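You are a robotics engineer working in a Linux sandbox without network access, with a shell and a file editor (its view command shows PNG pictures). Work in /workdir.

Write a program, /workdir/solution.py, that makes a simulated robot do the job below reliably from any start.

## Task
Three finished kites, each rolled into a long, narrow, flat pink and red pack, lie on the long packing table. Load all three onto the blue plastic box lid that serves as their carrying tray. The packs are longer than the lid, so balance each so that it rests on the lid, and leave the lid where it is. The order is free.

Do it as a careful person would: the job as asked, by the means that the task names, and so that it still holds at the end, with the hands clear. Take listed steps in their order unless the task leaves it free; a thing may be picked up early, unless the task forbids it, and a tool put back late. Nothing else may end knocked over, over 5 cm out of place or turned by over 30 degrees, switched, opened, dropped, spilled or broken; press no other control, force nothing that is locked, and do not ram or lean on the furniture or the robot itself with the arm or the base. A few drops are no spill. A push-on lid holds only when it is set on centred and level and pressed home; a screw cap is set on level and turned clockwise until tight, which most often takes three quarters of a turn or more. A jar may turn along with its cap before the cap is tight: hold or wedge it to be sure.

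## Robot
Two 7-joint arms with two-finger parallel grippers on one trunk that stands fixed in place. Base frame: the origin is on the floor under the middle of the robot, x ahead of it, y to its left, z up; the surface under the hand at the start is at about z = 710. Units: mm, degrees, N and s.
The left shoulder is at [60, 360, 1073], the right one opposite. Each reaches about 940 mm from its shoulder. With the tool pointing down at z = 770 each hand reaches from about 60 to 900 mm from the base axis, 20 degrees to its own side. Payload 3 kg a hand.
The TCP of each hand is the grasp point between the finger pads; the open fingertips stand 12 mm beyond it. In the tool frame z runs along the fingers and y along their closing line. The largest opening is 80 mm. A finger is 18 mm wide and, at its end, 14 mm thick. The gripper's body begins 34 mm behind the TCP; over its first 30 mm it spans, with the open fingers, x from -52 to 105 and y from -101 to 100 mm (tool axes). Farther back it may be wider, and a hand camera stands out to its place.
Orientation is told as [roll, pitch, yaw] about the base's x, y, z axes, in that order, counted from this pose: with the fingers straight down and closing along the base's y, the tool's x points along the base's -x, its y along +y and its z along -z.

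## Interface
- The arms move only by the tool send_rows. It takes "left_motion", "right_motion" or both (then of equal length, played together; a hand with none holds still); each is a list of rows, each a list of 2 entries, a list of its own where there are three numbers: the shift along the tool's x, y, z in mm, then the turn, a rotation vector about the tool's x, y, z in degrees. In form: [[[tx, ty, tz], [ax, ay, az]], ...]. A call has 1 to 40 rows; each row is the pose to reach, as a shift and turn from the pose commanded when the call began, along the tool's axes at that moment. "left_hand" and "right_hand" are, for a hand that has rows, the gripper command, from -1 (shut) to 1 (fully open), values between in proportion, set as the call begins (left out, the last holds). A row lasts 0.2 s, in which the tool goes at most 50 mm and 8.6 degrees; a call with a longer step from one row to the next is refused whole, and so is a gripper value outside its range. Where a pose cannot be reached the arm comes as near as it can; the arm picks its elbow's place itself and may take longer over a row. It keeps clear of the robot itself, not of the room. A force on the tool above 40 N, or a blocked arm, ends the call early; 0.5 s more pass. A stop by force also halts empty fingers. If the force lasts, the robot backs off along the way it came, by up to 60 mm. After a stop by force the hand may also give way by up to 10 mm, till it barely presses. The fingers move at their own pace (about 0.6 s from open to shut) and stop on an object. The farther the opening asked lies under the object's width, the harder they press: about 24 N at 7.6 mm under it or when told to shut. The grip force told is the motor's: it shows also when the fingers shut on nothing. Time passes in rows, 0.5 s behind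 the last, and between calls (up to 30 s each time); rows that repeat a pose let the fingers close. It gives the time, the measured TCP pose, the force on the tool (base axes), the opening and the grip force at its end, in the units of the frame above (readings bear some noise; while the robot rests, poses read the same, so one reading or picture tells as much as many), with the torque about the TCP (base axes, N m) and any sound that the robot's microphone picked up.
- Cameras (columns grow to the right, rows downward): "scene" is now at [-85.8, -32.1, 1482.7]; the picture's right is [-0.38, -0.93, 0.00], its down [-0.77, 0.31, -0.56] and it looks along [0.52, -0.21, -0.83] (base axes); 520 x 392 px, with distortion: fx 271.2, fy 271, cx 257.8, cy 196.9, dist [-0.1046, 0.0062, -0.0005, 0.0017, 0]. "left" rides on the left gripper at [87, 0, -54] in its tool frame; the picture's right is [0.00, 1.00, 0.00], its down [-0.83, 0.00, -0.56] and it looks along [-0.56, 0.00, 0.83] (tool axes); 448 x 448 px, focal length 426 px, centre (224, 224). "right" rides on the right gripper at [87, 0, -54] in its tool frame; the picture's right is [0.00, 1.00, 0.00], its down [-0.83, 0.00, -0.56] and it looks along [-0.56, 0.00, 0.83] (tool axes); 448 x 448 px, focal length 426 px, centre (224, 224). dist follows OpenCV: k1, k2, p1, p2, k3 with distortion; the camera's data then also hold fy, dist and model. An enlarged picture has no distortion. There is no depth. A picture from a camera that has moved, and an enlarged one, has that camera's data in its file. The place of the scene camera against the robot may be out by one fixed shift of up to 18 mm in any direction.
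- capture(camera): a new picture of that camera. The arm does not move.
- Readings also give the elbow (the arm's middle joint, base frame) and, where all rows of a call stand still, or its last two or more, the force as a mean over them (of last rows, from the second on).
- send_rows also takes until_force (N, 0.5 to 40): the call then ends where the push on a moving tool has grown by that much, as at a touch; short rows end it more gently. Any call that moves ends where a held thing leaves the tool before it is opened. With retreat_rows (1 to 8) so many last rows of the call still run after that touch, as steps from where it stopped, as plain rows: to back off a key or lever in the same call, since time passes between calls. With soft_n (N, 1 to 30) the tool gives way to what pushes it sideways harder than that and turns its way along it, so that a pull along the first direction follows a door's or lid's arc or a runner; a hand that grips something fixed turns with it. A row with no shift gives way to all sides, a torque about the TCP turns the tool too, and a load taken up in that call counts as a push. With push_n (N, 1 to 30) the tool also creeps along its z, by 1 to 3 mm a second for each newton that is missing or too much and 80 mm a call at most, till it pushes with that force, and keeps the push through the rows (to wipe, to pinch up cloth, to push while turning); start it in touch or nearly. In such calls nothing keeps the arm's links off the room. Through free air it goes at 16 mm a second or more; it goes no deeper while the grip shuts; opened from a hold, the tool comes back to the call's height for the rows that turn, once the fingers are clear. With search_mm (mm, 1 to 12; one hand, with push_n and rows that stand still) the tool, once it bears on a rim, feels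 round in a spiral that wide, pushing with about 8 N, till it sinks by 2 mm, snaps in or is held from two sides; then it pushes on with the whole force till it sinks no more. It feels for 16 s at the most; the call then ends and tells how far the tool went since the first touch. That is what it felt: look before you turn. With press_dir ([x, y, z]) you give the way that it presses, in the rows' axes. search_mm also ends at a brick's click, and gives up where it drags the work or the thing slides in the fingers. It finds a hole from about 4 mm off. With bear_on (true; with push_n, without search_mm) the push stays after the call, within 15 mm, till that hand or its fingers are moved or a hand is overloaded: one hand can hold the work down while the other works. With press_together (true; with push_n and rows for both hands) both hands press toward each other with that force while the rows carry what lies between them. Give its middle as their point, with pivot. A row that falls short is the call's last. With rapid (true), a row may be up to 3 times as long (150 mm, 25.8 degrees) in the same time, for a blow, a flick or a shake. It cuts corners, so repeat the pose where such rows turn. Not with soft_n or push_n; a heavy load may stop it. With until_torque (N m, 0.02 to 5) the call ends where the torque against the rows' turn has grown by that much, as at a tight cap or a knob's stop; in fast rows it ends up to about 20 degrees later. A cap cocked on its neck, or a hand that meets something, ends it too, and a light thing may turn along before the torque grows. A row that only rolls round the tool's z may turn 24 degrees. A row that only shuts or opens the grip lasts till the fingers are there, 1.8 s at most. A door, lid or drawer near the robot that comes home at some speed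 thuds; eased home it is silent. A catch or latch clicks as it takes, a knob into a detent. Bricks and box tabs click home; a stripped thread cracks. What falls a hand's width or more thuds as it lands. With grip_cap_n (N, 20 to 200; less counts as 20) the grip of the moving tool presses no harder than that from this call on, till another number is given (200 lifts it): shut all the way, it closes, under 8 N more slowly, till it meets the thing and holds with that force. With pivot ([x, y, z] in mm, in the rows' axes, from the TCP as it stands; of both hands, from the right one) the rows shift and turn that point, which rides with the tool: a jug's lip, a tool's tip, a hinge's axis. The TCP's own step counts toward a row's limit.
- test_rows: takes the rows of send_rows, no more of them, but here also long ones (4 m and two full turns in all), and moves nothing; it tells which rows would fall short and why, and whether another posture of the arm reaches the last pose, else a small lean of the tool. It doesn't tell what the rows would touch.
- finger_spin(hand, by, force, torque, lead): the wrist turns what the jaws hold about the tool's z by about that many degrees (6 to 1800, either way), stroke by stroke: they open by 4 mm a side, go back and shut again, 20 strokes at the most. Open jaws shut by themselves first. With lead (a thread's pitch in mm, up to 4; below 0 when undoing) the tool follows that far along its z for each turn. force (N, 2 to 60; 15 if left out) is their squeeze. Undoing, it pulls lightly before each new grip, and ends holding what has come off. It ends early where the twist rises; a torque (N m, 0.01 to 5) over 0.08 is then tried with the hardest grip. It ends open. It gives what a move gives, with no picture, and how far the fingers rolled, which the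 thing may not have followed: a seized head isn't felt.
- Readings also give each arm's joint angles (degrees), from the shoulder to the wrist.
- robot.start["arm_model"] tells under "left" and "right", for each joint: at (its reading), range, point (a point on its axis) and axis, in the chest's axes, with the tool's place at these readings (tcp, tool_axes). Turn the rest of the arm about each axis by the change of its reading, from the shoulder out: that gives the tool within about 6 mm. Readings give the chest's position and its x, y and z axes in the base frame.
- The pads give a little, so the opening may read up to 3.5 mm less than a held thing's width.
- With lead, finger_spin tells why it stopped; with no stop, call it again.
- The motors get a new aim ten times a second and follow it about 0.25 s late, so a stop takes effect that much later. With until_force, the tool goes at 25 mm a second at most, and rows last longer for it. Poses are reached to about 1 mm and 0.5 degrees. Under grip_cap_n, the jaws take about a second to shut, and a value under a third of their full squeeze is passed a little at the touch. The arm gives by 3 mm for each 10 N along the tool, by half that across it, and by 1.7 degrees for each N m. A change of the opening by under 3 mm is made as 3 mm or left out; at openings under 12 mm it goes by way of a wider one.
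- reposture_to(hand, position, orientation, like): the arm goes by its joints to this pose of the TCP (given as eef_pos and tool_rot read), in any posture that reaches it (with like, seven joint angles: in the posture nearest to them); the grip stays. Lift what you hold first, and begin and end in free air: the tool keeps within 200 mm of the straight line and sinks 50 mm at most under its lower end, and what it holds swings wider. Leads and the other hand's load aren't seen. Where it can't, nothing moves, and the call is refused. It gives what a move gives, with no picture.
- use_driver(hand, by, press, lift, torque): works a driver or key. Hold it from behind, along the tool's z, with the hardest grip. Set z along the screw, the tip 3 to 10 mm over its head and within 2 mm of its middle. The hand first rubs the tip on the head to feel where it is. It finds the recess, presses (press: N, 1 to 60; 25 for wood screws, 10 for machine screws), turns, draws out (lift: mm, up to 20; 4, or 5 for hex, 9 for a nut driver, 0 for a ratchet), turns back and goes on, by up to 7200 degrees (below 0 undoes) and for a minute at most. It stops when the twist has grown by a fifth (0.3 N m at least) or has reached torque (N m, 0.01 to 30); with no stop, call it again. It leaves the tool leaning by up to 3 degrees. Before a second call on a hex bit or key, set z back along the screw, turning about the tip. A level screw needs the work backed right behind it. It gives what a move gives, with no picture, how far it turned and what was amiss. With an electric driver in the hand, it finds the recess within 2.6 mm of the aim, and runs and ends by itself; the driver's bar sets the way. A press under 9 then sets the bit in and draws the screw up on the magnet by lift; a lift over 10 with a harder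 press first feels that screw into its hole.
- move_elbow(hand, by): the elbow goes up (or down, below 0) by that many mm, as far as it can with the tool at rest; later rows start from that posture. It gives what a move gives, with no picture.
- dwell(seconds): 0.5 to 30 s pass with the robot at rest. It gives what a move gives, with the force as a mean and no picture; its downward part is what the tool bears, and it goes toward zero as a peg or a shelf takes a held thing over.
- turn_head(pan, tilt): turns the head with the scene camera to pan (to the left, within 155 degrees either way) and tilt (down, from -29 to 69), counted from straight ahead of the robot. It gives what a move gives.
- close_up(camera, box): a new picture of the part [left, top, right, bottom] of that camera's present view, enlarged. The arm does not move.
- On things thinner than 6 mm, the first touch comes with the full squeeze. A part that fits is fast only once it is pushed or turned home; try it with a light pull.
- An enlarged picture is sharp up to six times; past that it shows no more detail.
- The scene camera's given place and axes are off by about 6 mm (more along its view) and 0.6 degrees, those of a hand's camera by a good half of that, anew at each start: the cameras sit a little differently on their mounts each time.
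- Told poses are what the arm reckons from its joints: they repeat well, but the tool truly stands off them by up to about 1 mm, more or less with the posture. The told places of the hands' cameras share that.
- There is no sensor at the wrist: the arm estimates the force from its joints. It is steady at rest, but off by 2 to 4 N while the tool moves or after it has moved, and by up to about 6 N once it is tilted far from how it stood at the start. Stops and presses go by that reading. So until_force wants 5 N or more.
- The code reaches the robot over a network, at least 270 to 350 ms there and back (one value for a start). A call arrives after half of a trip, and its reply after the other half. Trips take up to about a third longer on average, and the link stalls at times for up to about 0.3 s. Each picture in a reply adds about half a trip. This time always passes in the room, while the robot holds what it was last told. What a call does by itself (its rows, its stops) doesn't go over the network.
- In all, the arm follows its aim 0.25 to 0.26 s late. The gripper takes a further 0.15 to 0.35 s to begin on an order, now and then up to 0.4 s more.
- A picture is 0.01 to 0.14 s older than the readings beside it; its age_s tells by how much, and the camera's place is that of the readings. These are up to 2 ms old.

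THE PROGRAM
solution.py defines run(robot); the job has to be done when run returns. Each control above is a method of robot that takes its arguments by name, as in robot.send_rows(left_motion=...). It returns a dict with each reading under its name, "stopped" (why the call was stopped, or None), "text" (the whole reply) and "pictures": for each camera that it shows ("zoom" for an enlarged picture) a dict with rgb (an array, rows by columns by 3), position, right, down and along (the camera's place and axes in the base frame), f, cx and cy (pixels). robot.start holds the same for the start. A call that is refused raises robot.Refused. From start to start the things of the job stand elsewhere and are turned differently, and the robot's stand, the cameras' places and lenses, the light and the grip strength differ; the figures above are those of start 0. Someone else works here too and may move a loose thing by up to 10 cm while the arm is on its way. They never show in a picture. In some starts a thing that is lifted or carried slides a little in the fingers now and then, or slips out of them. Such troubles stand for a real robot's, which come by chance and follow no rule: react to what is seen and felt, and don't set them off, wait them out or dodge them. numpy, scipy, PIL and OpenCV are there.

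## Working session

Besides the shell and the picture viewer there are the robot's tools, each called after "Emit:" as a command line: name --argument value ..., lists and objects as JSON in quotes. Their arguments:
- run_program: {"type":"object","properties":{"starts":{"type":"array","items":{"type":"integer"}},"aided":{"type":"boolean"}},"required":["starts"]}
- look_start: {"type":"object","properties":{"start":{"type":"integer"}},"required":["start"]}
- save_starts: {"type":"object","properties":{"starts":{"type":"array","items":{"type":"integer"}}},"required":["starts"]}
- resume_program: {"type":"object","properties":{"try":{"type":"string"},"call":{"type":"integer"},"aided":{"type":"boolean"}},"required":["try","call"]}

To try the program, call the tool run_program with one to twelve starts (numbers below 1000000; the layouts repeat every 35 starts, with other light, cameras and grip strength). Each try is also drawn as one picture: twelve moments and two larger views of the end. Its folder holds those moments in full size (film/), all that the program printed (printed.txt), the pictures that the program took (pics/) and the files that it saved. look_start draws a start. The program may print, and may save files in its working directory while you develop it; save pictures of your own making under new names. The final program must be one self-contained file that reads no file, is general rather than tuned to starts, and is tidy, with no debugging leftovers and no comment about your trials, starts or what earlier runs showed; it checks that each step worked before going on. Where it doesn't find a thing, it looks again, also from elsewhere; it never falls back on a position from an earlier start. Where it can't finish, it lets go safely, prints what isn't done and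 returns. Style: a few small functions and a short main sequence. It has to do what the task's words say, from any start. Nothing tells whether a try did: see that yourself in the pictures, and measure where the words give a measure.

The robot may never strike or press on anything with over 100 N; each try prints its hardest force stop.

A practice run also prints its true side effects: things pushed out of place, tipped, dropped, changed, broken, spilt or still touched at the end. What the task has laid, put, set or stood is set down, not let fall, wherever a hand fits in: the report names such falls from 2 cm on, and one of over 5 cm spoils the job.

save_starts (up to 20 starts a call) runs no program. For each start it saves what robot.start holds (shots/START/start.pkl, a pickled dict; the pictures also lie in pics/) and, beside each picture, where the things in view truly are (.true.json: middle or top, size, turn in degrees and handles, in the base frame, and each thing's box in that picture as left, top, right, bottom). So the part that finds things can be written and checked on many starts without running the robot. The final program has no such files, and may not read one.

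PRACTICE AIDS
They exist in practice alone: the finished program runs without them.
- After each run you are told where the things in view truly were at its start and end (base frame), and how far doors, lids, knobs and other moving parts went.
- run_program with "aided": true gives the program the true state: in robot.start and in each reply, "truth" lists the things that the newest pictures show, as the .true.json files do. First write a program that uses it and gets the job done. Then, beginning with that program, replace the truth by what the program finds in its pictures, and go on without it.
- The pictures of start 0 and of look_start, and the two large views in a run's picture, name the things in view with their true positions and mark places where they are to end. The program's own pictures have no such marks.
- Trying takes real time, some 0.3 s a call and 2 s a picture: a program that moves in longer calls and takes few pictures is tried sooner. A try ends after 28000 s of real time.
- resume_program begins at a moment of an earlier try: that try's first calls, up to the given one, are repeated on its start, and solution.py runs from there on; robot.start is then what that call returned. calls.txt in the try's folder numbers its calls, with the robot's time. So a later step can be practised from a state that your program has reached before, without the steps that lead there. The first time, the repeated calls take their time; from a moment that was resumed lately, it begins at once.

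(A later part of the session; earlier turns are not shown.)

View /workdir/m0.png

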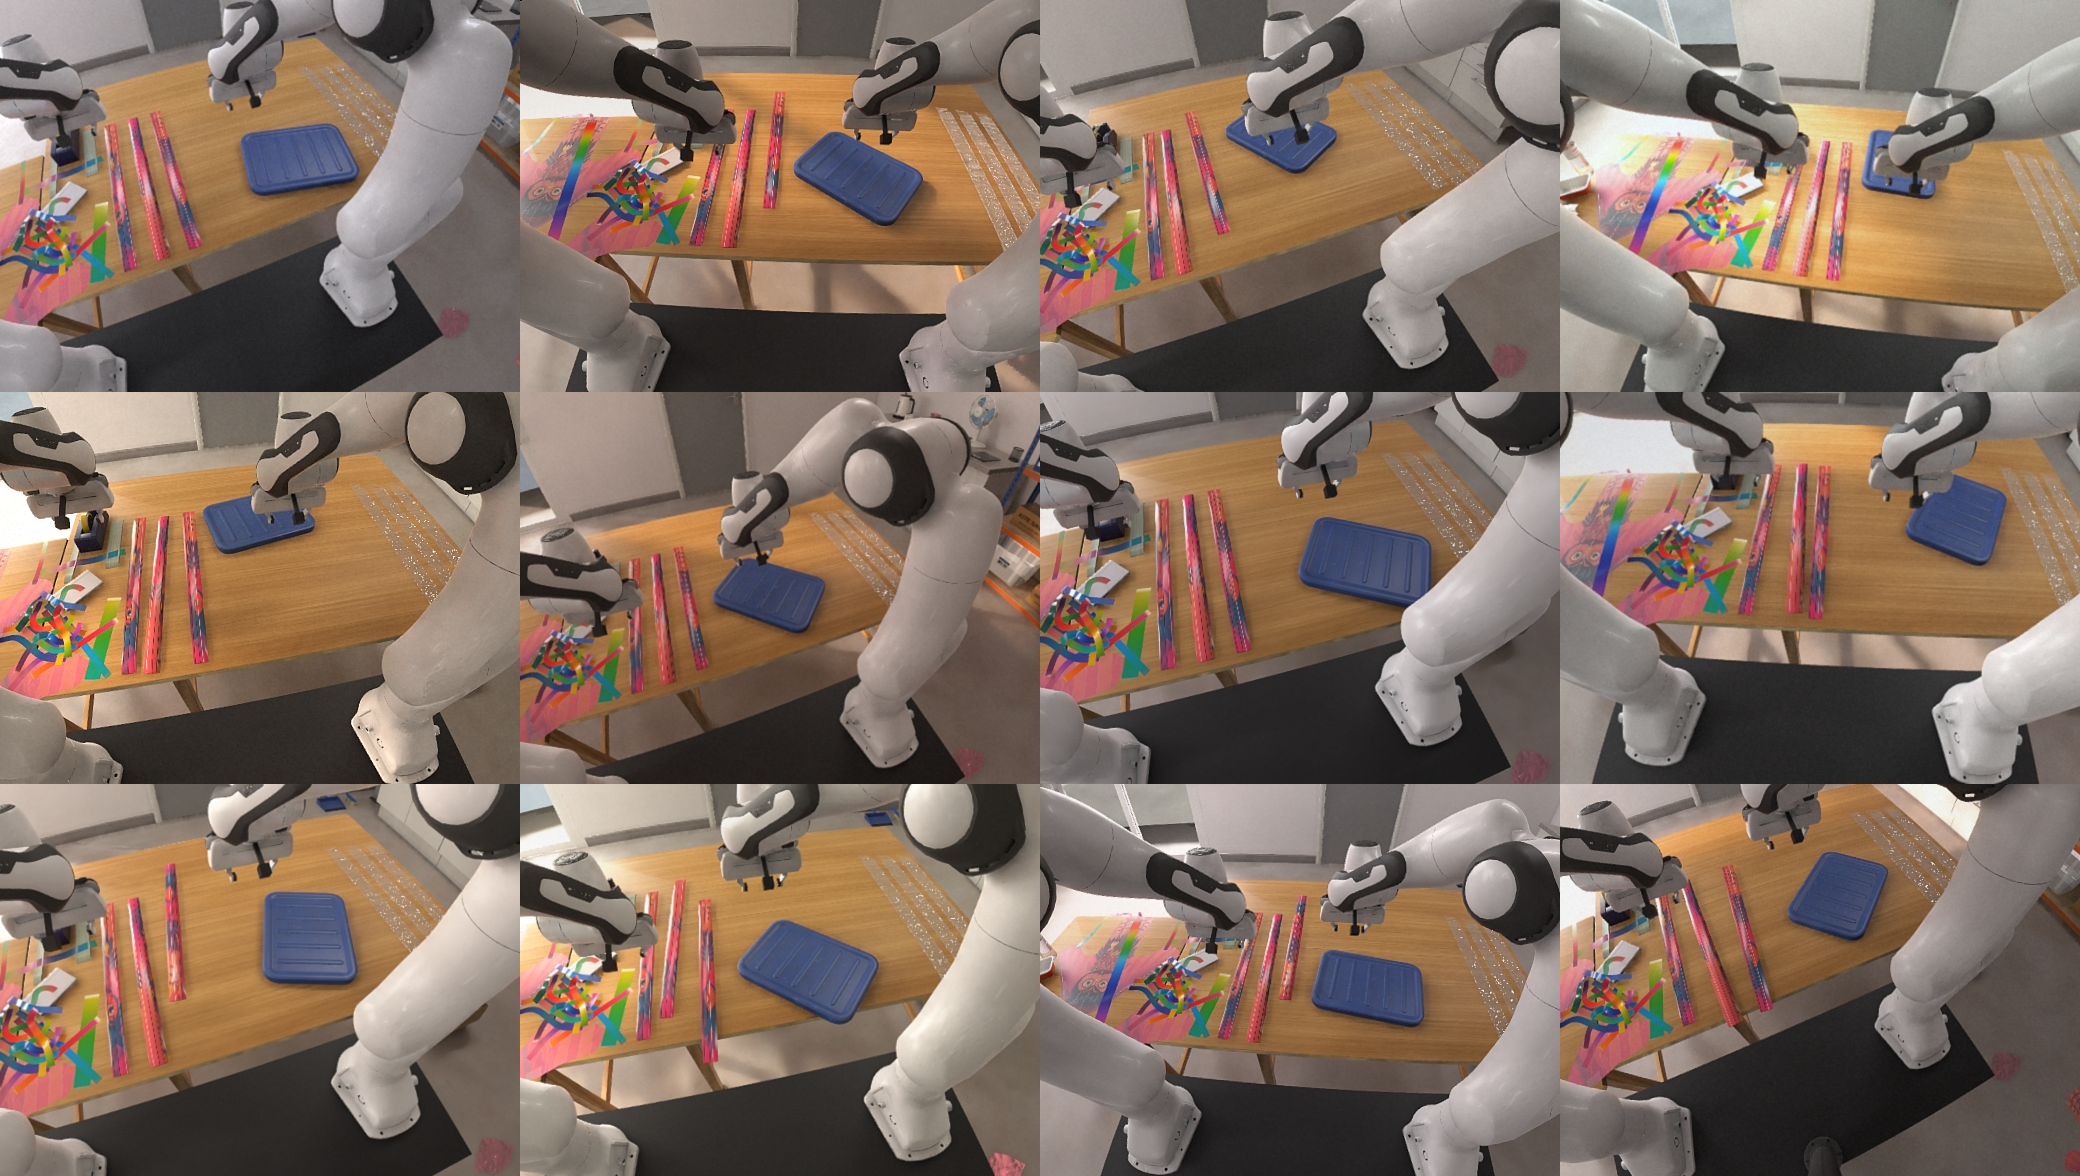

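View /workdir/m1.png

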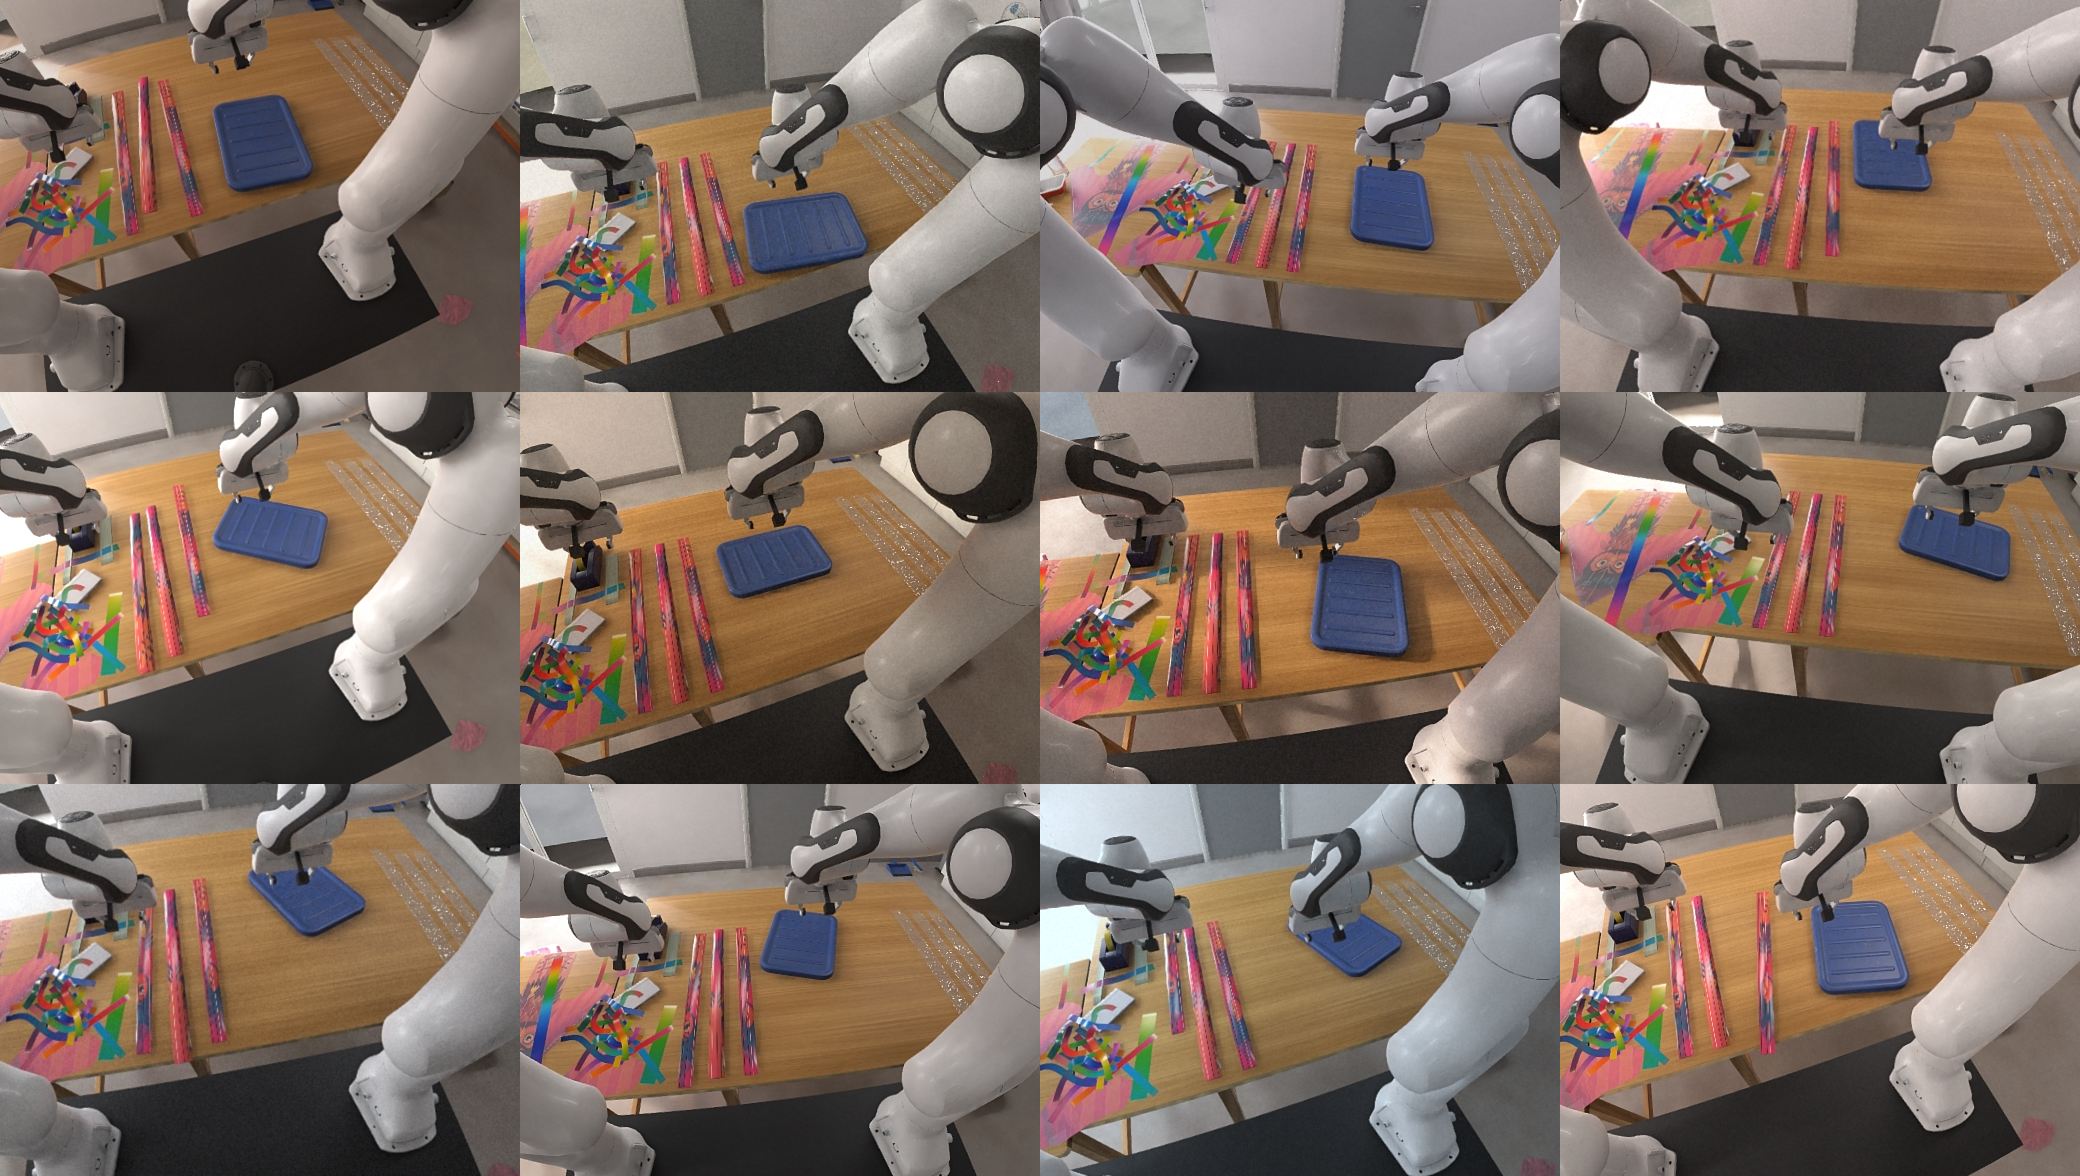

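View /workdir/m2.png

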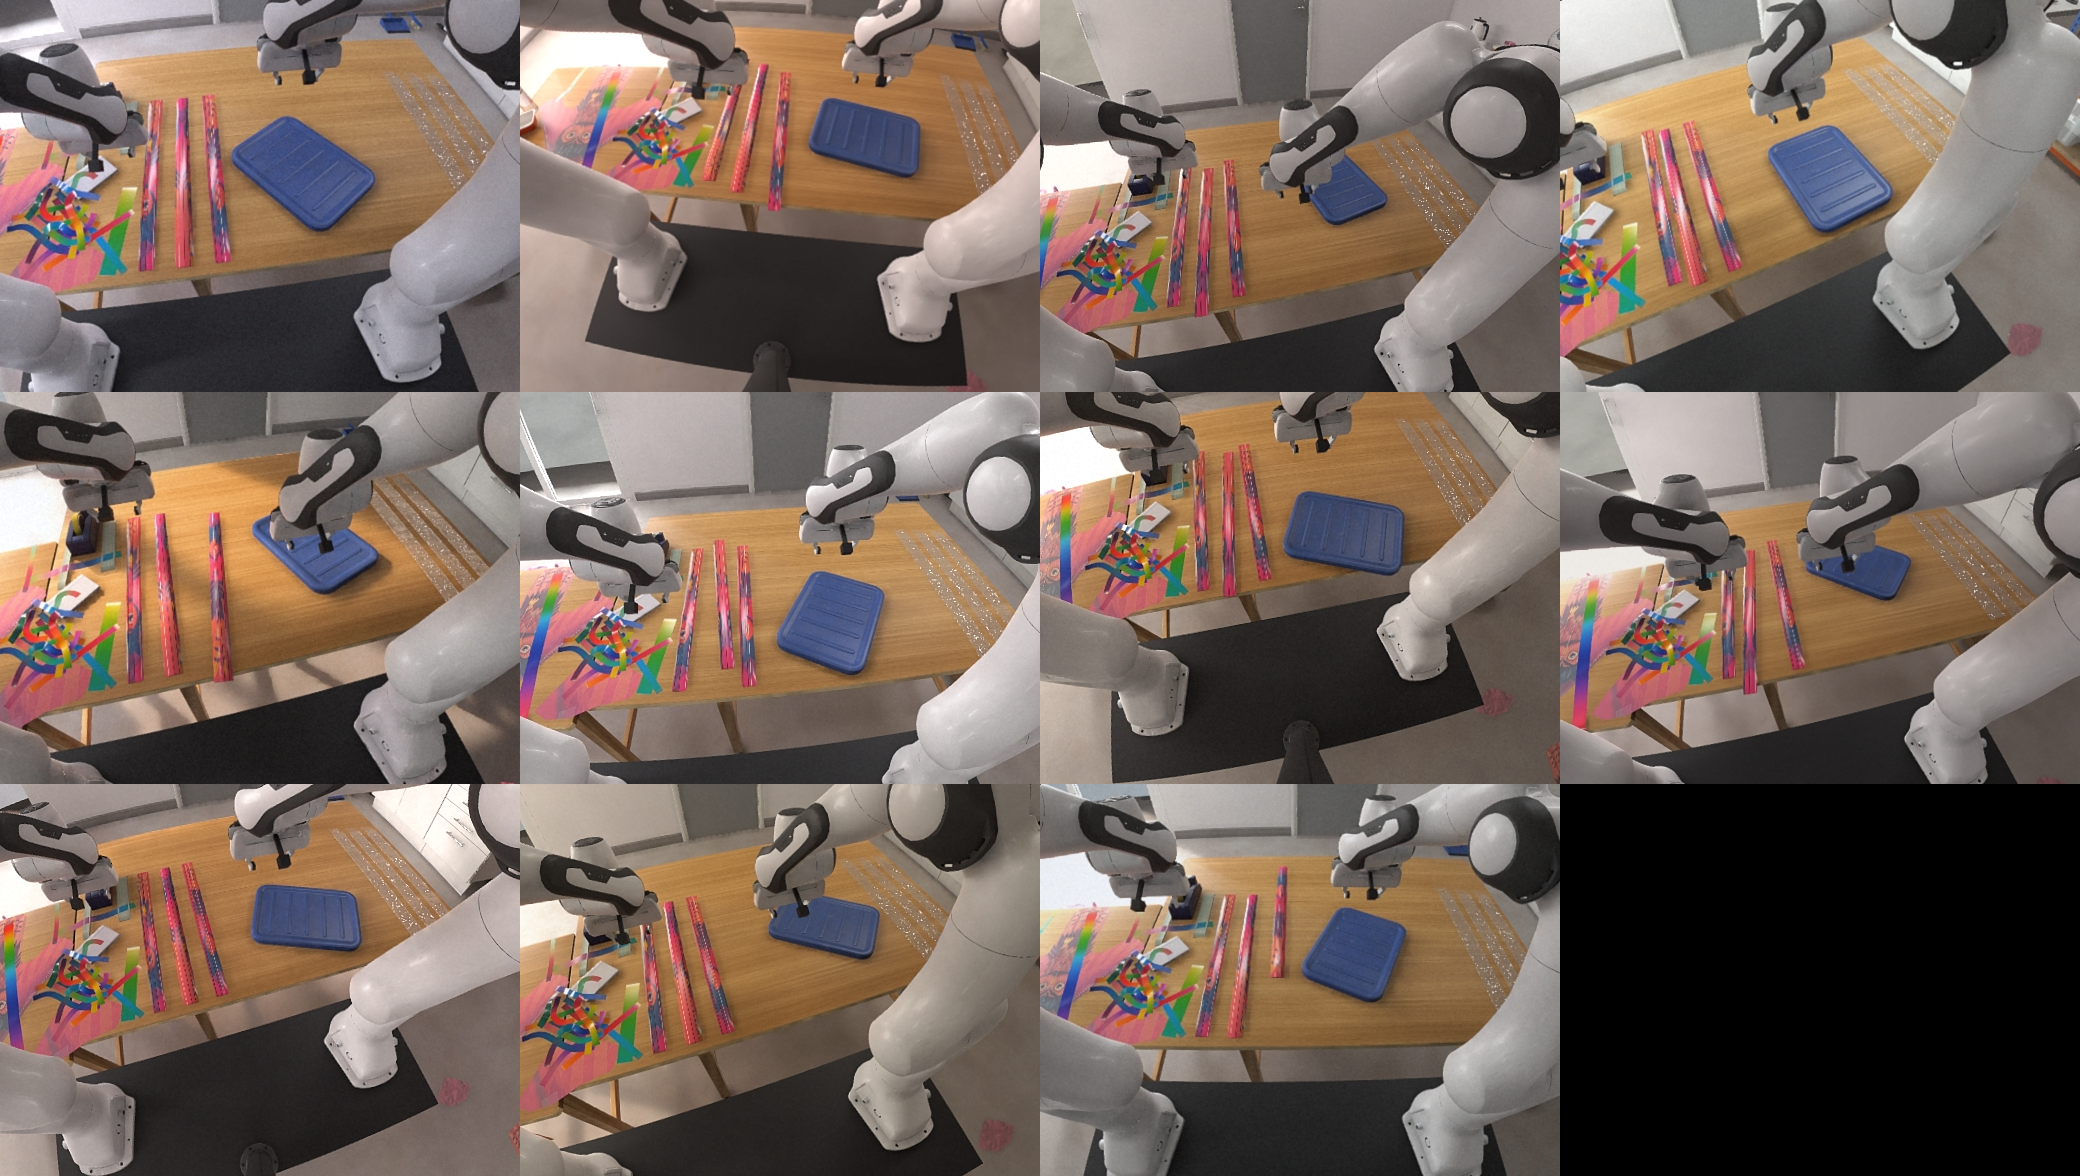

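```bash
cd /workdir; mkdir -p dev; cat > dev/base.py <<'E'
import numpy as np, pickle
from scipy.spatial.transform import Rotation as Rot
R0=np.diag([-1.,1,-1])
def rot(roll=0,pitch=0,yaw=0): return Rot.from_euler('xyz',[roll,pitch,yaw],degrees=True).as_matrix()@R0
class Rig:
    def __init__(s,robot): s.r=robot; s.last=robot.start; s.n=0
    def pose(s,h): return np.array(s.last[h+'_eef_pos']),rot(*s.last[h+'_tool_rot'])
    def rows(s,h,p,R,step=40,ang=7,n=None):
        p0,Ra=s.pose(h); d=Ra.T@(np.array(p)-p0); w=Rot.from_matrix(Ra.T@R).as_rotvec(degrees=True)
        n=n or int(max(1,np.ceil(np.linalg.norm(d)/step),np.ceil(np.linalg.norm(w)/ang)))
        return [[(d*k/n).tolist(),(w*k/n).tolist()] for k in range(1,n+1)]
    def move(s,h,p,R,step=40,ang=7,grip=None,**kw):
        a={h+'_motion':s.rows(h,p,R,step,ang)}
        if grip is not None:a[h+'_hand']=grip
        s.last=s.r.send_rows(**a,**kw); s.show(h,'move',p); return s.last
    def grip(s,h,g,n=4,**kw):
        s.last=s.r.send_rows(**{h+'_motion':[[[0,0,0],[0,0,0]]]*n,h+'_hand':g},**kw); s.show(h,'grip',g)
    def show(s,h,*t):
        L=s.last; print(*t,h,'t',L['time_s'],L[h+'_eef_pos'],L[h+'_tool_rot'],'F',L[h+'_ft_force'],'M',L[h+'_moment'],'w',L[h+'_gripper_width'],L[h+'_finger_force'],L['stopped'],list(L.get('pictures',{})))
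    def cap(s,c,tag=''):
        r=s.r.capture(camera=c); s.n+=1
        return r
def things(r,name): return [t for t in r['truth'] if t['name']==name] if isinstance(r['truth'],list) else r['truth']
E
cat > dev/e1.py <<'E'
def run(robot):
    g=Rig(robot)
    print(type(robot.start['truth']), str(robot.start['truth'])[:600])
    g.move('left',[380,520,1100],rot()); print(g.last['text'])
    g.move('right',[380,-520,1100],rot())
    for pan,tilt in [(-70,35),(70,35),(-8,47)]:
        r=robot.turn_head(pan=pan,tilt=tilt); print(r['text'],list(r['pictures']))
    r=robot.capture(camera='scene'); print(r['text'], r.keys())
    r=robot.close_up(camera='scene',box=[130,100,390,296]); print(r['text']); print({k:(v if k!='rgb' else v.shape) for k,v in r['pictures']['zoom'].items()})
    g.move('right',[380,20,1150],rot())
    g.cap('right')
    g.move('right',[650,20,820],rot())
    g.cap('right'); g.cap('scene')
    g.move('right',[650,20,735],rot())
    g.cap('right')
    g.move('right',[650,20,715],rot(),step=3,until_force=6)
    print(g.last['text'])
    p,R=g.pose('right')
    g.move('right',[650,20,p[2]+2],rot())
    g.last=robot.dwell(seconds=1); g.show('right','dwell')
    g.grip('right',-1,5)
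    g.cap('right')
    g.move('right',[650,20,770],rot(),step=15)
    g.last=robot.dwell(seconds=1); g.show('right','dwell')
    r=g.cap('scene'); print([t for t in r['truth'] if 'kite' in t['name']] if isinstance(r['truth'],list) else r['truth'])
    g.cap('right')
    g.move('right',[507,-431,770],rot(0,0,-12),step=30)
    r=g.cap('scene'); g.cap('right')
    g.move('right',[507,-431,735],rot(0,0,-12),step=3,until_force=6)
    print(g.last['text'])
    g.grip('right',0.6,4)
    g.move('right',[507,-431,850],rot(0,0,-12),step=30)
    r=g.cap('scene'); g.cap('right')
    p,R=g.pose('right')
    for q in ([840,-360,723],[850,-360,723],[860,-360,723],[700,100,723],[650,170,723]):
        print(q,robot.test_rows(right_motion=g.rows('right',q,rot(),n=1))['text'])
E
cat dev/base.py dev/e1.py > solution.py
```

```text
(no output)
```

Emit:
run_program --starts '[0]' --aided true

```text
start 0: the program ran to its end; ended at 52 s after 36 calls; force stops 0; side effects: none; picture: runs/004_start0/film.png
truly, at the start (base frame, mm): packed kite middle [650.0, 20.0, 714.0], turned 90.0 degrees; box lid middle [507.0, -431.0, 722.0], turned 78.0 degrees; packed kite middle [650.0, 120.0, 714.0], turned 90.0 degrees; packed kite middle [653.0, 221.0, 714.0], turned 90.0 degrees; pack of seal bags middle [645.0, 416.0, 716.0], turned 133.0 degrees; wide taped tail middle [449.0, 305.0, 710.0], its own corners [[587.0, 262.0, 710.0], [593.0, 308.0, 710.0], [311.0, 348.0, 710.0], [305.0, 302.0, 710.0]], 100% lying open; curled ribbon middle [629.0, 443.0, 723.0], its own corners [[651.0, 397.0, 722.0], [660.0, 457.0, 726.0], [587.0, 486.0, 721.0], [626.0, 401.0, 724.0]], 100% lying open; curled ribbon middle [604.0, 471.0, 719.0], its own corners [[572.0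, 375.0, 710.0], [672.0, 550.0, 713.0], [585.0, 476.0, 722.0], [552.0, 379.0, 710.0]], 100% lying open; taped tail middle [425.0, 363.0, 710.0], its own corners [[545.0, 440.0, 710.0], [533.0, 457.0, 710.0], [304.0, 286.0, 710.0], [317.0, 269.0, 710.0]], 100% lying open; curled ribbon middle [529.0, 448.0, 710.0], its own corners [[473.0, 361.0, 710.0], [598.0, 529.0, 710.0], [495.0, 437.0, 710.0], [454.0, 371.0, 710.0]], 100% lying open; curled ribbon middle [493.0, 440.0, 715.0], its own corners [[587.0, 452.0, 732.0], [559.0, 484.0, 716.0], [387.0, 416.0, 713.0], [391.0, 395.0, 710.0]], 100% lying open; taped tail middle [422.0, 388.0, 710.0], its own corners [[509.0, 273.0, 710.0], [354.0, 513.0, 710.0], [336.0, 502.0, 710.0], [491.0, 262.0, 710.0]], 100% lying open; wide rainbow ribbon middle [782.0, 424.0, 713.0], its own corners [[820.0, 269.0, 712.0], [781.0, 586.0, 710.0], [748.0, 583.0, 710.0], [783.0, 283.0, 716.0]], 100% lying open; wide pack of sealing strips middle [867.0, 312.0, 713.0], its own corners [[1000.0, 293.0, 711.0], [999.0, 339.0, 711.0], [734.0, 332.0, 711.0], [736.0, 286.0, 711.0]], 100% lying open; curled ribbon middle [468.0, 448.0, 714.0], its own corners [[506.0, 375.0, 712.0], [483.0, 514.0, 724.0], [454.0, 526.0, 711.0], [442.0, 407.0, 711.0]], 100% lying open; curled ribbon middle [480.0, 460.0, 710.0], its own corners [[485.0, 435.0, 710.0], [572.0, 532.0, 710.0], [369.0, 444.0, 710.0], [366.0, 423.0, 710.0]], 100% lying open
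truly, at the end (base frame, mm): packed kite middle [508.0, -432.0, 737.0], turned 78.0 degrees; box lid middle [507.0, -431.0, 722.0], turned 78.0 degrees; packed kite middle [650.0, 120.0, 714.0], turned 90.0 degrees; packed kite middle [653.0, 221.0, 714.0], turned 90.0 degrees; kite sleeve middle [680.0, -750.0, 712.0], its own corners [[1060.0, -776.0, 710.0], [1060.0, -724.0, 710.0], [320.0, -724.0, 713.0], [320.0, -776.0, 713.0]], 100% lying open; curled ribbon middle [375.0, 509.0, 710.0], its own corners [[426.0, 433.0, 710.0], [395.0, 518.0, 710.0], [315.0, 579.0, 710.0], [406.0, 430.0, 711.0]], 100% lying open; printed film offcut middle [336.0, 491.0, 710.0], its own corners [[415.0, 406.0, 710.0], [411.0, 559.0, 710.0], [267.0, 649.0, 710.0], [296.0, 364.0, 710.0]], 100% lying open; curled ribbon middle [441.0, 534.0, 710.0], its own corners [[491.0, 577.0, 710.0], [496.0, 657.0, 713.0], [475.0, 653.0, 713.0], [377.0, 413.0, 710.0]], 100% lying open; curled ribbon middle [459.0, 495.0, 711.0], its own corners [[436.0, 388.0, 710.0], [537.0, 586.0, 711.0], [427.0, 485.0, 710.0], [416.0, 383.0, 713.0]], 100% lying open; curled ribbon middle [460.0, 496.0, 711.0], its own corners [[542.0, 406.0, 710.0], [462.0, 531.0, 711.0], [366.0, 569.0, 710.0], [503.0, 421.0, 711.0]], 100% lying open; curled ribbon middle [466.0, 479.0, 710.0], its own corners [[430.0, 379.0, 711.0], [539.0, 559.0, 710.0], [448.0, 483.0, 710.0], [410.0, 385.0, 711.0]], 100% lying open; curled ribbon middle [468.0, 448.0, 714.0], its own corners [[506.0, 375.0, 712.0], [483.0, 514.0, 724.0], [454.0, 526.0, 711.0], [442.0, 407.0, 711.0]], 100% lying open; curled ribbon middle [480.0, 460.0, 710.0], its own corners [[485.0, 435.0, 710.0], [572.0, 532.0, 710.0], [369.0, 444.0, 710.0], [366.0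, 423.0, 710.0]], 100% lying open; curled ribbon middle [493.0, 440.0, 715.0], its own corners [[587.0, 452.0, 732.0], [559.0, 484.0, 716.0], [387.0, 416.0, 713.0], [391.0, 395.0, 710.0]], 100% lying open; taped tail middle [422.0, 388.0, 710.0], its own corners [[509.0, 273.0, 710.0], [354.0, 513.0, 710.0], [336.0, 502.0, 710.0], [491.0, 262.0, 710.0]], 100% lying open; curled ribbon middle [536.0, 564.0, 711.0], its own corners [[557.0, 479.0, 710.0], [534.0, 652.0, 713.0], [513.0, 649.0, 712.0], [536.0, 475.0, 710.0]], 100% lying open
 [0.06, 0.08, -0.07] w 47.0 23.3 None []
[{'name': 'packed kite', 'centre': [649.0, 21.0, 759.0], 'size': [48.0, 690.0, 8.0], 'yaw': 90.0, 'tilt': 0, 'foot_top_z': [754.0, 764.0]}, {'name': 'packed kite', 'centre': [650.0, 120.0, 714.0], 'size': [48.0, 690.0, 8.0], 'yaw': 90.0, 'tilt': 0, 'foot_top_z': [710.0, 718.0]}, {'name': 'packed kite', 'centre': [653.0, 221.0, 714.0], 'size': [48.0, 690.0, 8.0], 'yaw': 90.0, 'tilt': 0, 'foot_top_z': [710.0, 718.0]}]
move [507, -431, 770] right t 41.2 [508.3, -431.5, 770.0] [0.2, 0.4, -12.0] F [0.3, -2.0, -1.8] M [0.3, 0.2, 0.14] w 47.0 22.8 None []
move [507, -431, 735] right t 45.0 [508.0, -431.6, 748.3] [0.1, -0.1, -12.0] F [-1.0, -2.4, 0.3] M [0.16, -0.04, 0.06] w 47.0 23.9 stopped in row 9 (right hand): the force on the tool changed by as much as was asked; the commanded pose now lies on the row's line, as far along as the tool got []
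time_s: 45.0
left_eef_pos: [379.9, 519.6, 1100.3]
left_tool_rot: [0.0, 0.0, 0.0]
left_ft_force: [-0.6, -1.6, -1.1]
left_moment: [0.22, -0.19, -0.13]
left_gripper_width: 80.0
left_finger_force: 0.1
left_joint angles: [-9.6, -36.8, -14.8, 147.9, -9.5, 68.3, -18.0]
left_elbow: [-67.0, 359.9, 1374.1]
right_eef_pos: [508.0, -431.6, 748.3]
right_tool_rot: [0.1, -0.1, -12.0]
right_ft_force: [-1.0, -2.4, 0.3]
right_moment: [0.16, -0.04, 0.06]
right_gripper_width: 47.0
right_finger_force: 23.9
right_joint angles: [-27.4, 28.0, 12.9, 141.7, -28.6, 12.4, 24.0]
right_elbow: [263.0, -444.3, 1314.1]
right joints allow a turn about the tool's z of: [160.0, -260.0]
chest position: [0.1, -0.1, 1072.9]
chest axes: [[1.0, 0.0, 0.0], [0.0, 1.0, 0.0], [0.0, 0.0, 1.0]]
head pan, tilt: [-8.0, 47.1]
stopped in row 9 (right hand): the force on the tool changed by as much as was asked; the commanded pose now lies on the row's line, as far along as the tool got
grip 0.6 right t 46.9 [508.0, -431.6, 748.3] [0.1, -0.1, -12.0] F [0.6, -2.5, -0.3] M [0.22, 0.1, 0.06] w 64.0 0.1 None []
move [507, -431, 850] right t 48.5 [506.8, -430.2, 849.9] [0.1, -0.1, -12.0] F [1.5, -1.7, -0.6] M [0.22, 0.27, -0.05] w 64.0 0.1 None []
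[840, -360, 723] every row is in reach
[850, -360, 723] every row is in reach
[860, -360, 723] right hand would fall short: row 1 (row 1: the arm is stretched; short by 7.0 mm and 0.0 degrees; no clear posture reaches the last pose from here; it does with the tool turned by [0.0, -30.0, 0.0] degrees about the base axes)
[700, 100, 723] every row is in reach
[650, 170, 723] every row is in reach
```

```bash
cd /workdir/runs/004_start0; ls . pics; cat printed.txt | cut -c1-400; cat calls.txt | cut -c1-150
```

```text
.:
calls.txt
film
film.png
pics
printed.txt
solution.py

pics:
000_left.json
000_left.png
000_right.json
000_right.png
000_scene.json
000_scene.png
008_scene.json
008_scene.png
009_zoom.json
009_zoom.png
011_right.json
011_right.png
014_right.json
014_right.png
015_scene.json
015_scene.png
017_right.json
017_right.png
023_right.json
023_right.png
027_scene.json
027_scene.png
028_right.json
028_right.png
030_scene.json
030_scene.png
031_right.json
031_right.png
036_scene.json
036_scene.png
037_right.json
037_right.png
<class 'list'> [{'name': 'packed kite', 'centre': [650.0, 20.0, 714.0], 'size': [48.0, 690.0, 8.0], 'yaw': 90.0, 'tilt': 0, 'foot_top_z': [710.0, 718.0]}, {'name': 'box lid', 'centre': [507.0, -431.0, 722.0], 'size': [400.0, 290.0, 24.0], 'yaw': 78.0, 'tilt': 0, 'foot_top_z': [710.0, 733.0]}, {'name': 'packed kite', 'centre': [650.0, 120.0, 714.0], 'size': [48.0, 690.0, 8.0], 'yaw': 90.0, 'tilt': 
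move [380, 520, 1100] left t 2.7 [380.2, 519.7, 1100.3] [-0.2, -0.2, 0.0] F [-0.4, -0.8, -1.5] M [0.1, -0.19, -0.18] w 80.0 0.2 None []
time_s: 2.7
left_eef_pos: [380.2, 519.7, 1100.3]
left_tool_rot: [-0.2, -0.2, 0.0]
left_ft_force: [-0.4, -0.8, -1.5]
left_moment: [0.1, -0.19, -0.18]
left_gripper_width: 80.0
left_finger_force: 0.2
left_joint angles: [-9.6, -36.9, -14.9, 148.0, -9.3, 68.1, -18.2]
left_elbow: [-67.9, 360.0, 1374.1]
right_eef_pos: [601.6, -263.1, 943.7]
right_tool_rot: [0.0, 0.0, 0.1]
right_ft_force: [2.4, -1.1, -1.4]
right_moment: [0.2, 0.27, -0.01]
right_gripper_width: 80.0
right_finger_force: 0.2
right_joint angles: [5.2, 10.1, 5.0, 126.0, -1.2, 44.0, 11.0]
right_elbow: [195.0, -340.0, 1369.9]
left joints allow a turn about the tool's z of: [240.0, -200.0]
chest position: [0.2, -0.1, 1072.9]
chest axes: [[1.0, 0.0001, -0.0001], [-0.0001, 1.0, 0.0], [0.0001, 0.0, 1.0]]
head pan, tilt: [-22.3, 55.9]
move [380, -520, 1100] right t 5.7 [379.4, -519.9, 1100.0] [0.1, -0.1, 0.0] F [-0.4, -0.4, -0.8] M [-0.04, 0.01, 0.06] w 80.0 0.1 None []
time_s: 7.6
left_eef_pos: [379.9, 519.7, 1100.3]
left_tool_rot: [0.0, 0.0, 0.0]
left_ft_force: [0.0, 0.2, -1.0]
left_moment: [-0.12, -0.09, -0.18]
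left_gripper_width: 80.0
left_finger_force: 0.1
left_joint angles: [-9.6, -36.8, -14.8, 147.9, -9.5, 68.3, -18.0]
left_elbow: [-67.0, 359.9, 1374.1]
right_eef_pos: [379.5, -519.8, 1100.0]
right_tool_rot: [0.0, 0.0, 0.1]
right_ft_force: [0.1, -0.5, -0.6]
right_moment: [-0.07, 0.0, 0.04]
right_gripper_width: 80.0
right_finger_force: 0.1
right_joint angles: [-11.5, -36.6, -13.2, 148.0, -8.5, 68.1, -19.1]
right_elbow: [-65.0, -354.1, 1374.0]
chest position: [0.1, -0.1, 1072.9]
chest axes: [[1.0, 0.0, 0.0], [0.0, 1.0, 0.0], [0.0, 0.0, 1.0]]
head pan, tilt: [-69.9, 35.1] []
time_s: 10.6
left_eef_pos: [379.9, 519.7, 1100.3]
left_tool_rot: [0.0, 0.0, 0.0]
left_ft_force: [0.0, 0.3, -1.1]
left_moment: [-0.13, -0.09, -0.18]
left_gripper_width: 80.0
left_finger_force: 0.1
left_joint angles: [-9.6, -36.8, -14.8, 147.9, -9.5, 68.3, -18.0]
left_elbow: [-67.0, 359.9, 1374.1]
right_eef_pos: [379.5, -519.9, 1100.0]
right_tool_rot: [0.0, 0.0, 0.1]
right_ft_force: [0.1, -0.6, -0.6]
right_moment: [-0.08, 0.0, 0.03]
right_gripper_width: 80.0
right_finger_force: 0.0
right_joint angles: [-11.5, -36.6, -13.2, 148.0, -8.5, 68.1, -19.1]
right_elbow: [-65.0, -354.1, 1374.0]
chest position: [0.1, -0.1, 1072.9]
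chest axes: [[1.0, 0.0, 0.0], [0.0, 1.0, 0.0], [0.0, 0.0, 1.0]]
head pan, tilt: [70.0, 35.0] []
time_s: 13.0
left_eef_pos: [379.9, 519.7, 1100.3]
left_tool_rot: [0.0, 0.0, 0.0]
left_ft_force: [0.0, 0.3, -1.1]
left_moment: [-0.12, -0.08, -0.18]
left_gripper_width: 80.0
left_finger_force: 0.1
left_joint angles: [-9.6, -36.8, -14.8, 147.9, -9.5, 68.3, -18.0]
left_elbow: [-67.0, 359.9, 1374.1]
right_eef_pos: [379.5, -519.9, 1100.0]
right_tool_rot: [0.0, 0.0, 0.1]
right_ft_force: [0.1, -0.5, -0.6]
right_moment: [-0.08, -0.01, 0.04]
right_gripper_width: 80.0
right_finger_force: 0.1
right_joint angles: [-11.5, -36.7, -13.2, 148.0, -8.5, 68.1, -19.1]
right_elbow: [-65.0, -354.1, 1374.0]
chest position: [0.1, -0.1, 1072.9]
chest axes: [[1.0, 0.0, 0.0], [0.0, 1.0, 0.0], [0.0, 0.0, 1.0]]
head pan, tilt: [-8.0, 47.0] []
taken dict_keys(['stopped', 'text', 'taken', 'truth', 'pictures'])
1.91 times; it has an f, cx and cy of its own
{'position': array([ -69.1,  -13.4, 1496.7]), 'right': array([-0.1399, -0.9902,  0.    ]), 'down': array([-0.7248,  0.1024, -0.6813]), 'along': array([ 0.6746, -0.0953, -0.732 ]), 'f': 519.1, 'cx': 256.1, 'cy': 193.2, 'age_s': 0.118, 'rgb': (392, 520, 3)}
move [380, 20, 1150] right t 17.6 [381.2, 20.3, 1149.7] [-0.2, 0.0, 0.0] F [-0.8, 0.2, -1.6] M [0.0, -0.06, 0.0] w 80.0 0.2 None []
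move [650, 20, 820] right t 21.4 [649.4, 20.0, 818.1] [0.0, 0.1, 0.1] F [-1.0, -1.4, -1.4] M [0.08, -0.18, 0.0] w 80.0 0.1 None []
move [650, 20, 735] right t 23.9 [650.0, 20.8, 736.1] [0.0, 0.0, 0.1] F [0.7, -1.7, 1.1] M [0.22, 0.11, 0.0] w 80.0 0.0 None []
move [650, 20, 715] right t 26.8 [650.1, 19.8, 722.6] [0.0, 0.0, 0.1] F [0.3, -1.5, -0.3] M [0.27, 0.07, 0.0] w 80.0 0.0 stopped in row 8 (right hand): the force on the tool changed by as much as was asked; the commanded pose now lies on the row's line, as far along as the tool got []
time_s: 26.8
left_eef_pos: [379.9, 519.6, 1100.3]
left_tool_rot: [0.0, 0.0, 0.0]
left_ft_force: [0.0, 0.2, -2.4]
left_moment: [0.01, -0.1, -0.07]
left_gripper_width: 80.0
left_finger_force: 0.0
left_joint angles: [-9.6, -36.8, -14.8, 147.9, -9.5, 68.3, -18.0]
left_elbow: [-67.0, 359.9, 1374.1]
right_eef_pos: [650.1, 19.8, 722.6]
right_tool_rot: [0.0, 0.0, 0.1]
right_ft_force: [0.3, -1.5, -0.3]
right_moment: [0.27, 0.07, 0.0]
right_gripper_width: 80.0
right_finger_force: 0.0
right_joint angles: [15.7, 59.6, 20.6, 83.6, -27.0, 41.8, 47.3]
right_elbow: [352.0, -248.1, 1167.2]
right joints allow a turn about the tool's z of: [110.0, -270.0]
chest position: [0.1, -0.1, 1072.9]
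chest axes: [[1.0, 0.0, 0.0], [0.0, 1.0, 0.0], [0.0, 0.0, 1.0]]
head pan, tilt: [-8.0, 47.1]
stopped in row 8 (right hand): the force on the tool changed by as much as was asked; the commanded pose now lies on the row's line, as far along as the tool got
move [650, 20, np.float64(724.6)] right t 27.8 [649.8, 19.9, 724.6] [0.0, 0.0, -0.4] F [1.1, -1.3, -0.5] M [0.2, 0.16, -0.04] w 80.0 0.0 None []
dwell right t 29.6 [649.9, 19.8, 724.5] [0.0, 0.0, -0.4] F [1.0, -1.3, -0.4] M [0.19, 0.15, -0.02] w 80.0 0.0 None []
grip -1 right t 32.1 [650.0, 19.8, 724.5] [0.0, 0.0, -0.5] F [1.0, -0.6, -1.0] M [0.17, 0.22, -0.04] w 47.0 23.7 None []
move [650, 20, 770] right t 34.3 [649.6, 20.3, 769.7] [0.0, -0.1, 0.0] F [0.7, -0.6, -0.3] M [0.05, 0.1, -0.05] w 47.0 23.6 None []
dwell right t 36.1 [649.5, 20.4, 769.6] [0.0, -0.1, 0.0] F [0.7, -0.7, -0.2] M [0.06, 0.08, -0.07] w 47.0 23.3 None []
[{'name': 'packed kite', 'centre': [649.0, 21.0, 759.0], 'size': [48.0, 690.0, 8.0], 'yaw': 90.0, 'tilt': 0, 'foot_top_z': [754.0, 764.0]}, {'name': 'packed kite', 'centre': [650.0, 120.0, 714.0], 'size': [48.0, 690.0, 8.0], 'yaw': 90.0, 'tilt': 0, 'foot_top_z': [710.0, 718.0]}, {'name': 'packed kite', 'centre': [653.0, 221.0, 714.0], 'size': [48.0, 690.0, 8.0], 'yaw': 90.0, 'tilt': 0, 'foot_top_z
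move [507, -431, 770] right t 41.2 [508.3, -431.5, 770.0] [0.2, 0.4, -12.0] F [0.3, -2.0, -1.8] M [0.3, 0.2, 0.14] w 47.0 22.8 None []
move [507, -431, 735] right t 45.0 [508.0, -431.6, 748.3] [0.1, -0.1, -12.0] F [-1.0, -2.4, 0.3] M [0.16, -0.04, 0.06] w 47.0 23.9 stopped in row 9 (right hand): the force on the tool changed by as much as was asked; the commanded pose now lies on the row's line, as far along as the tool got []
time_s: 45.0
left_eef_pos: [379.9, 519.6, 1100.3]
left_tool_rot: [0.0, 0.0, 0.0]
left_ft_force: [-0.6, -1.6, -1.1]
left_moment: [0.22, -0.19, -0.13]
left_gripper_width: 80.0
left_finger_force: 0.1
left_joint angles: [-9.6, -36.8, -14.8, 147.9, -9.5, 68.3, -18.0]
left_elbow: [-67.0, 359.9, 1374.1]
right_eef_pos: [508.0, -431.6, 748.3]
right_tool_rot: [0.1, -0.1, -12.0]
right_ft_force: [-1.0, -2.4, 0.3]
right_moment: [0.16, -0.04, 0.06]
right_gripper_width: 47.0
right_finger_force: 23.9
right_joint angles: [-27.4, 28.0, 12.9, 141.7, -28.6, 12.4, 24.0]
right_elbow: [263.0, -444.3, 1314.1]
right joints allow a turn about the tool's z of: [160.0, -260.0]
chest position: [0.1, -0.1, 1072.9]
chest axes: [[1.0, 0.0, 0.0], [0.0, 1.0, 0.0], [0.0, 0.0, 1.0]]
head pan, tilt: [-8.0, 47.1]
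stopped in row 9 (right hand): the force on the tool changed by as much as was asked; the commanded pose now lies on the row's line, as far along as the tool got
grip 0.6 right t 46.9 [508.0, -431.6, 748.3] [0.1, -0.1, -12.0] F [0.6, -2.5, -0.3] M [0.22, 0.1, 0.06] w 64.0 0.1 None []
move [507, -431, 850] right t 48.5 [506.8, -430.2, 849.9] [0.1, -0.1, -12.0] F [1.5, -1.7, -0.6] M [0.22, 0.27, -0.05] w 64.0 0.1 None []
[840, -360, 723] every row is in reach
[850, -360, 723] every row is in reach
[860, -360, 723] right hand would fall short: row 1 (row 1: the arm is stretched; short by 7.0 mm and 0.0 degrees; no clear posture reaches the last pose from here; it does with the tool turned by [0.0, -30.0, 0.0] degrees about the base axes)
[700, 100, 723] every row is in reach
[650, 170, 723] every row is in reach
1 2.7 s send_rows
2 5.7 s send_rows
3 7.6 s turn_head
4 10.6 s turn_head
5 13.0 s turn_head
6 13.3 s capture
7 13.8 s close_up
8 17.6 s send_rows
9 18.0 s capture
10 21.4 s send_rows
11 21.7 s capture
12 22.2 s capture
13 23.9 s send_rows
14 24.2 s capture
15 26.8 s send_rows
16 27.8 s send_rows
17 29.6 s dwell
18 32.1 s send_rows
19 32.5 s capture
20 34.3 s send_rows
21 36.1 s dwell
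22 36.5 s capture
23 37.0 s capture
24 41.2 s send_rows
25 41.6 s capture
26 42.1 s capture
27 45.0 s send_rows
28 46.9 s send_rows
29 48.5 s send_rows
30 48.9 s capture
31 49.5 s capture
32 50.0 s test_rows
33 50.3 s test_rows
34 50.7 s test_rows
35 51.0 s test_rows
36 51.4 s test_rows
```

View /workdir/runs/004_start0/film.png

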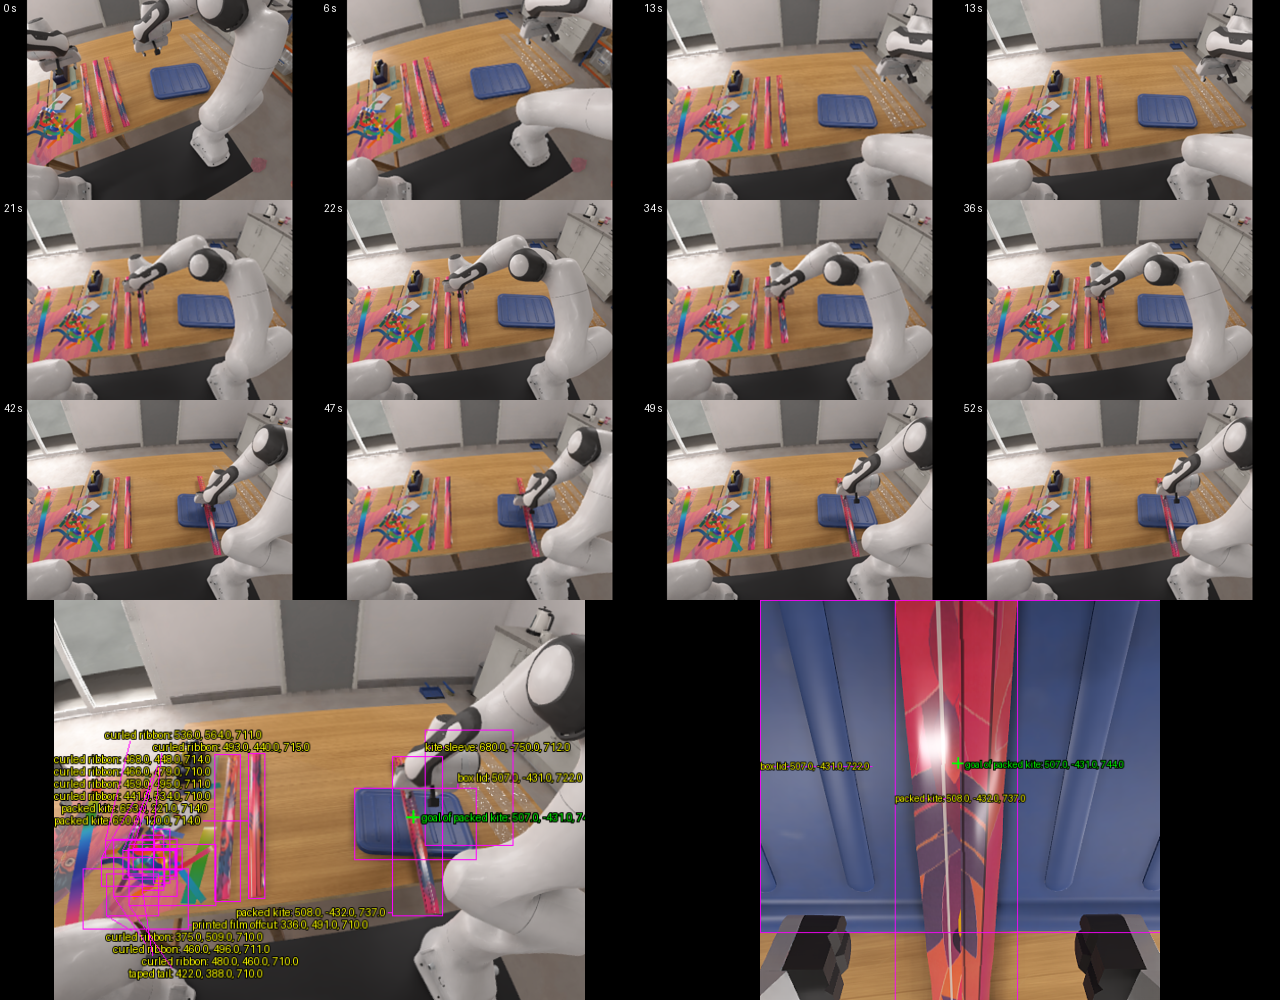

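```bash
cd /workdir/runs/004_start0/pics; python3 -c "
from PIL import Image
n=['008_scene','009_zoom','011_right','014_right','015_scene','017_right','023_right','028_right','030_scene','031_right','036_scene','037_right']
W=Image.new('RGB',(520*4,448*3))
for i,k in enumerate(n): W.paste(Image.open(k+'.png'),(520*(i%4),448*(i//4)))
W.save('/workdir/v.png')"
```

```text
(no output)
```

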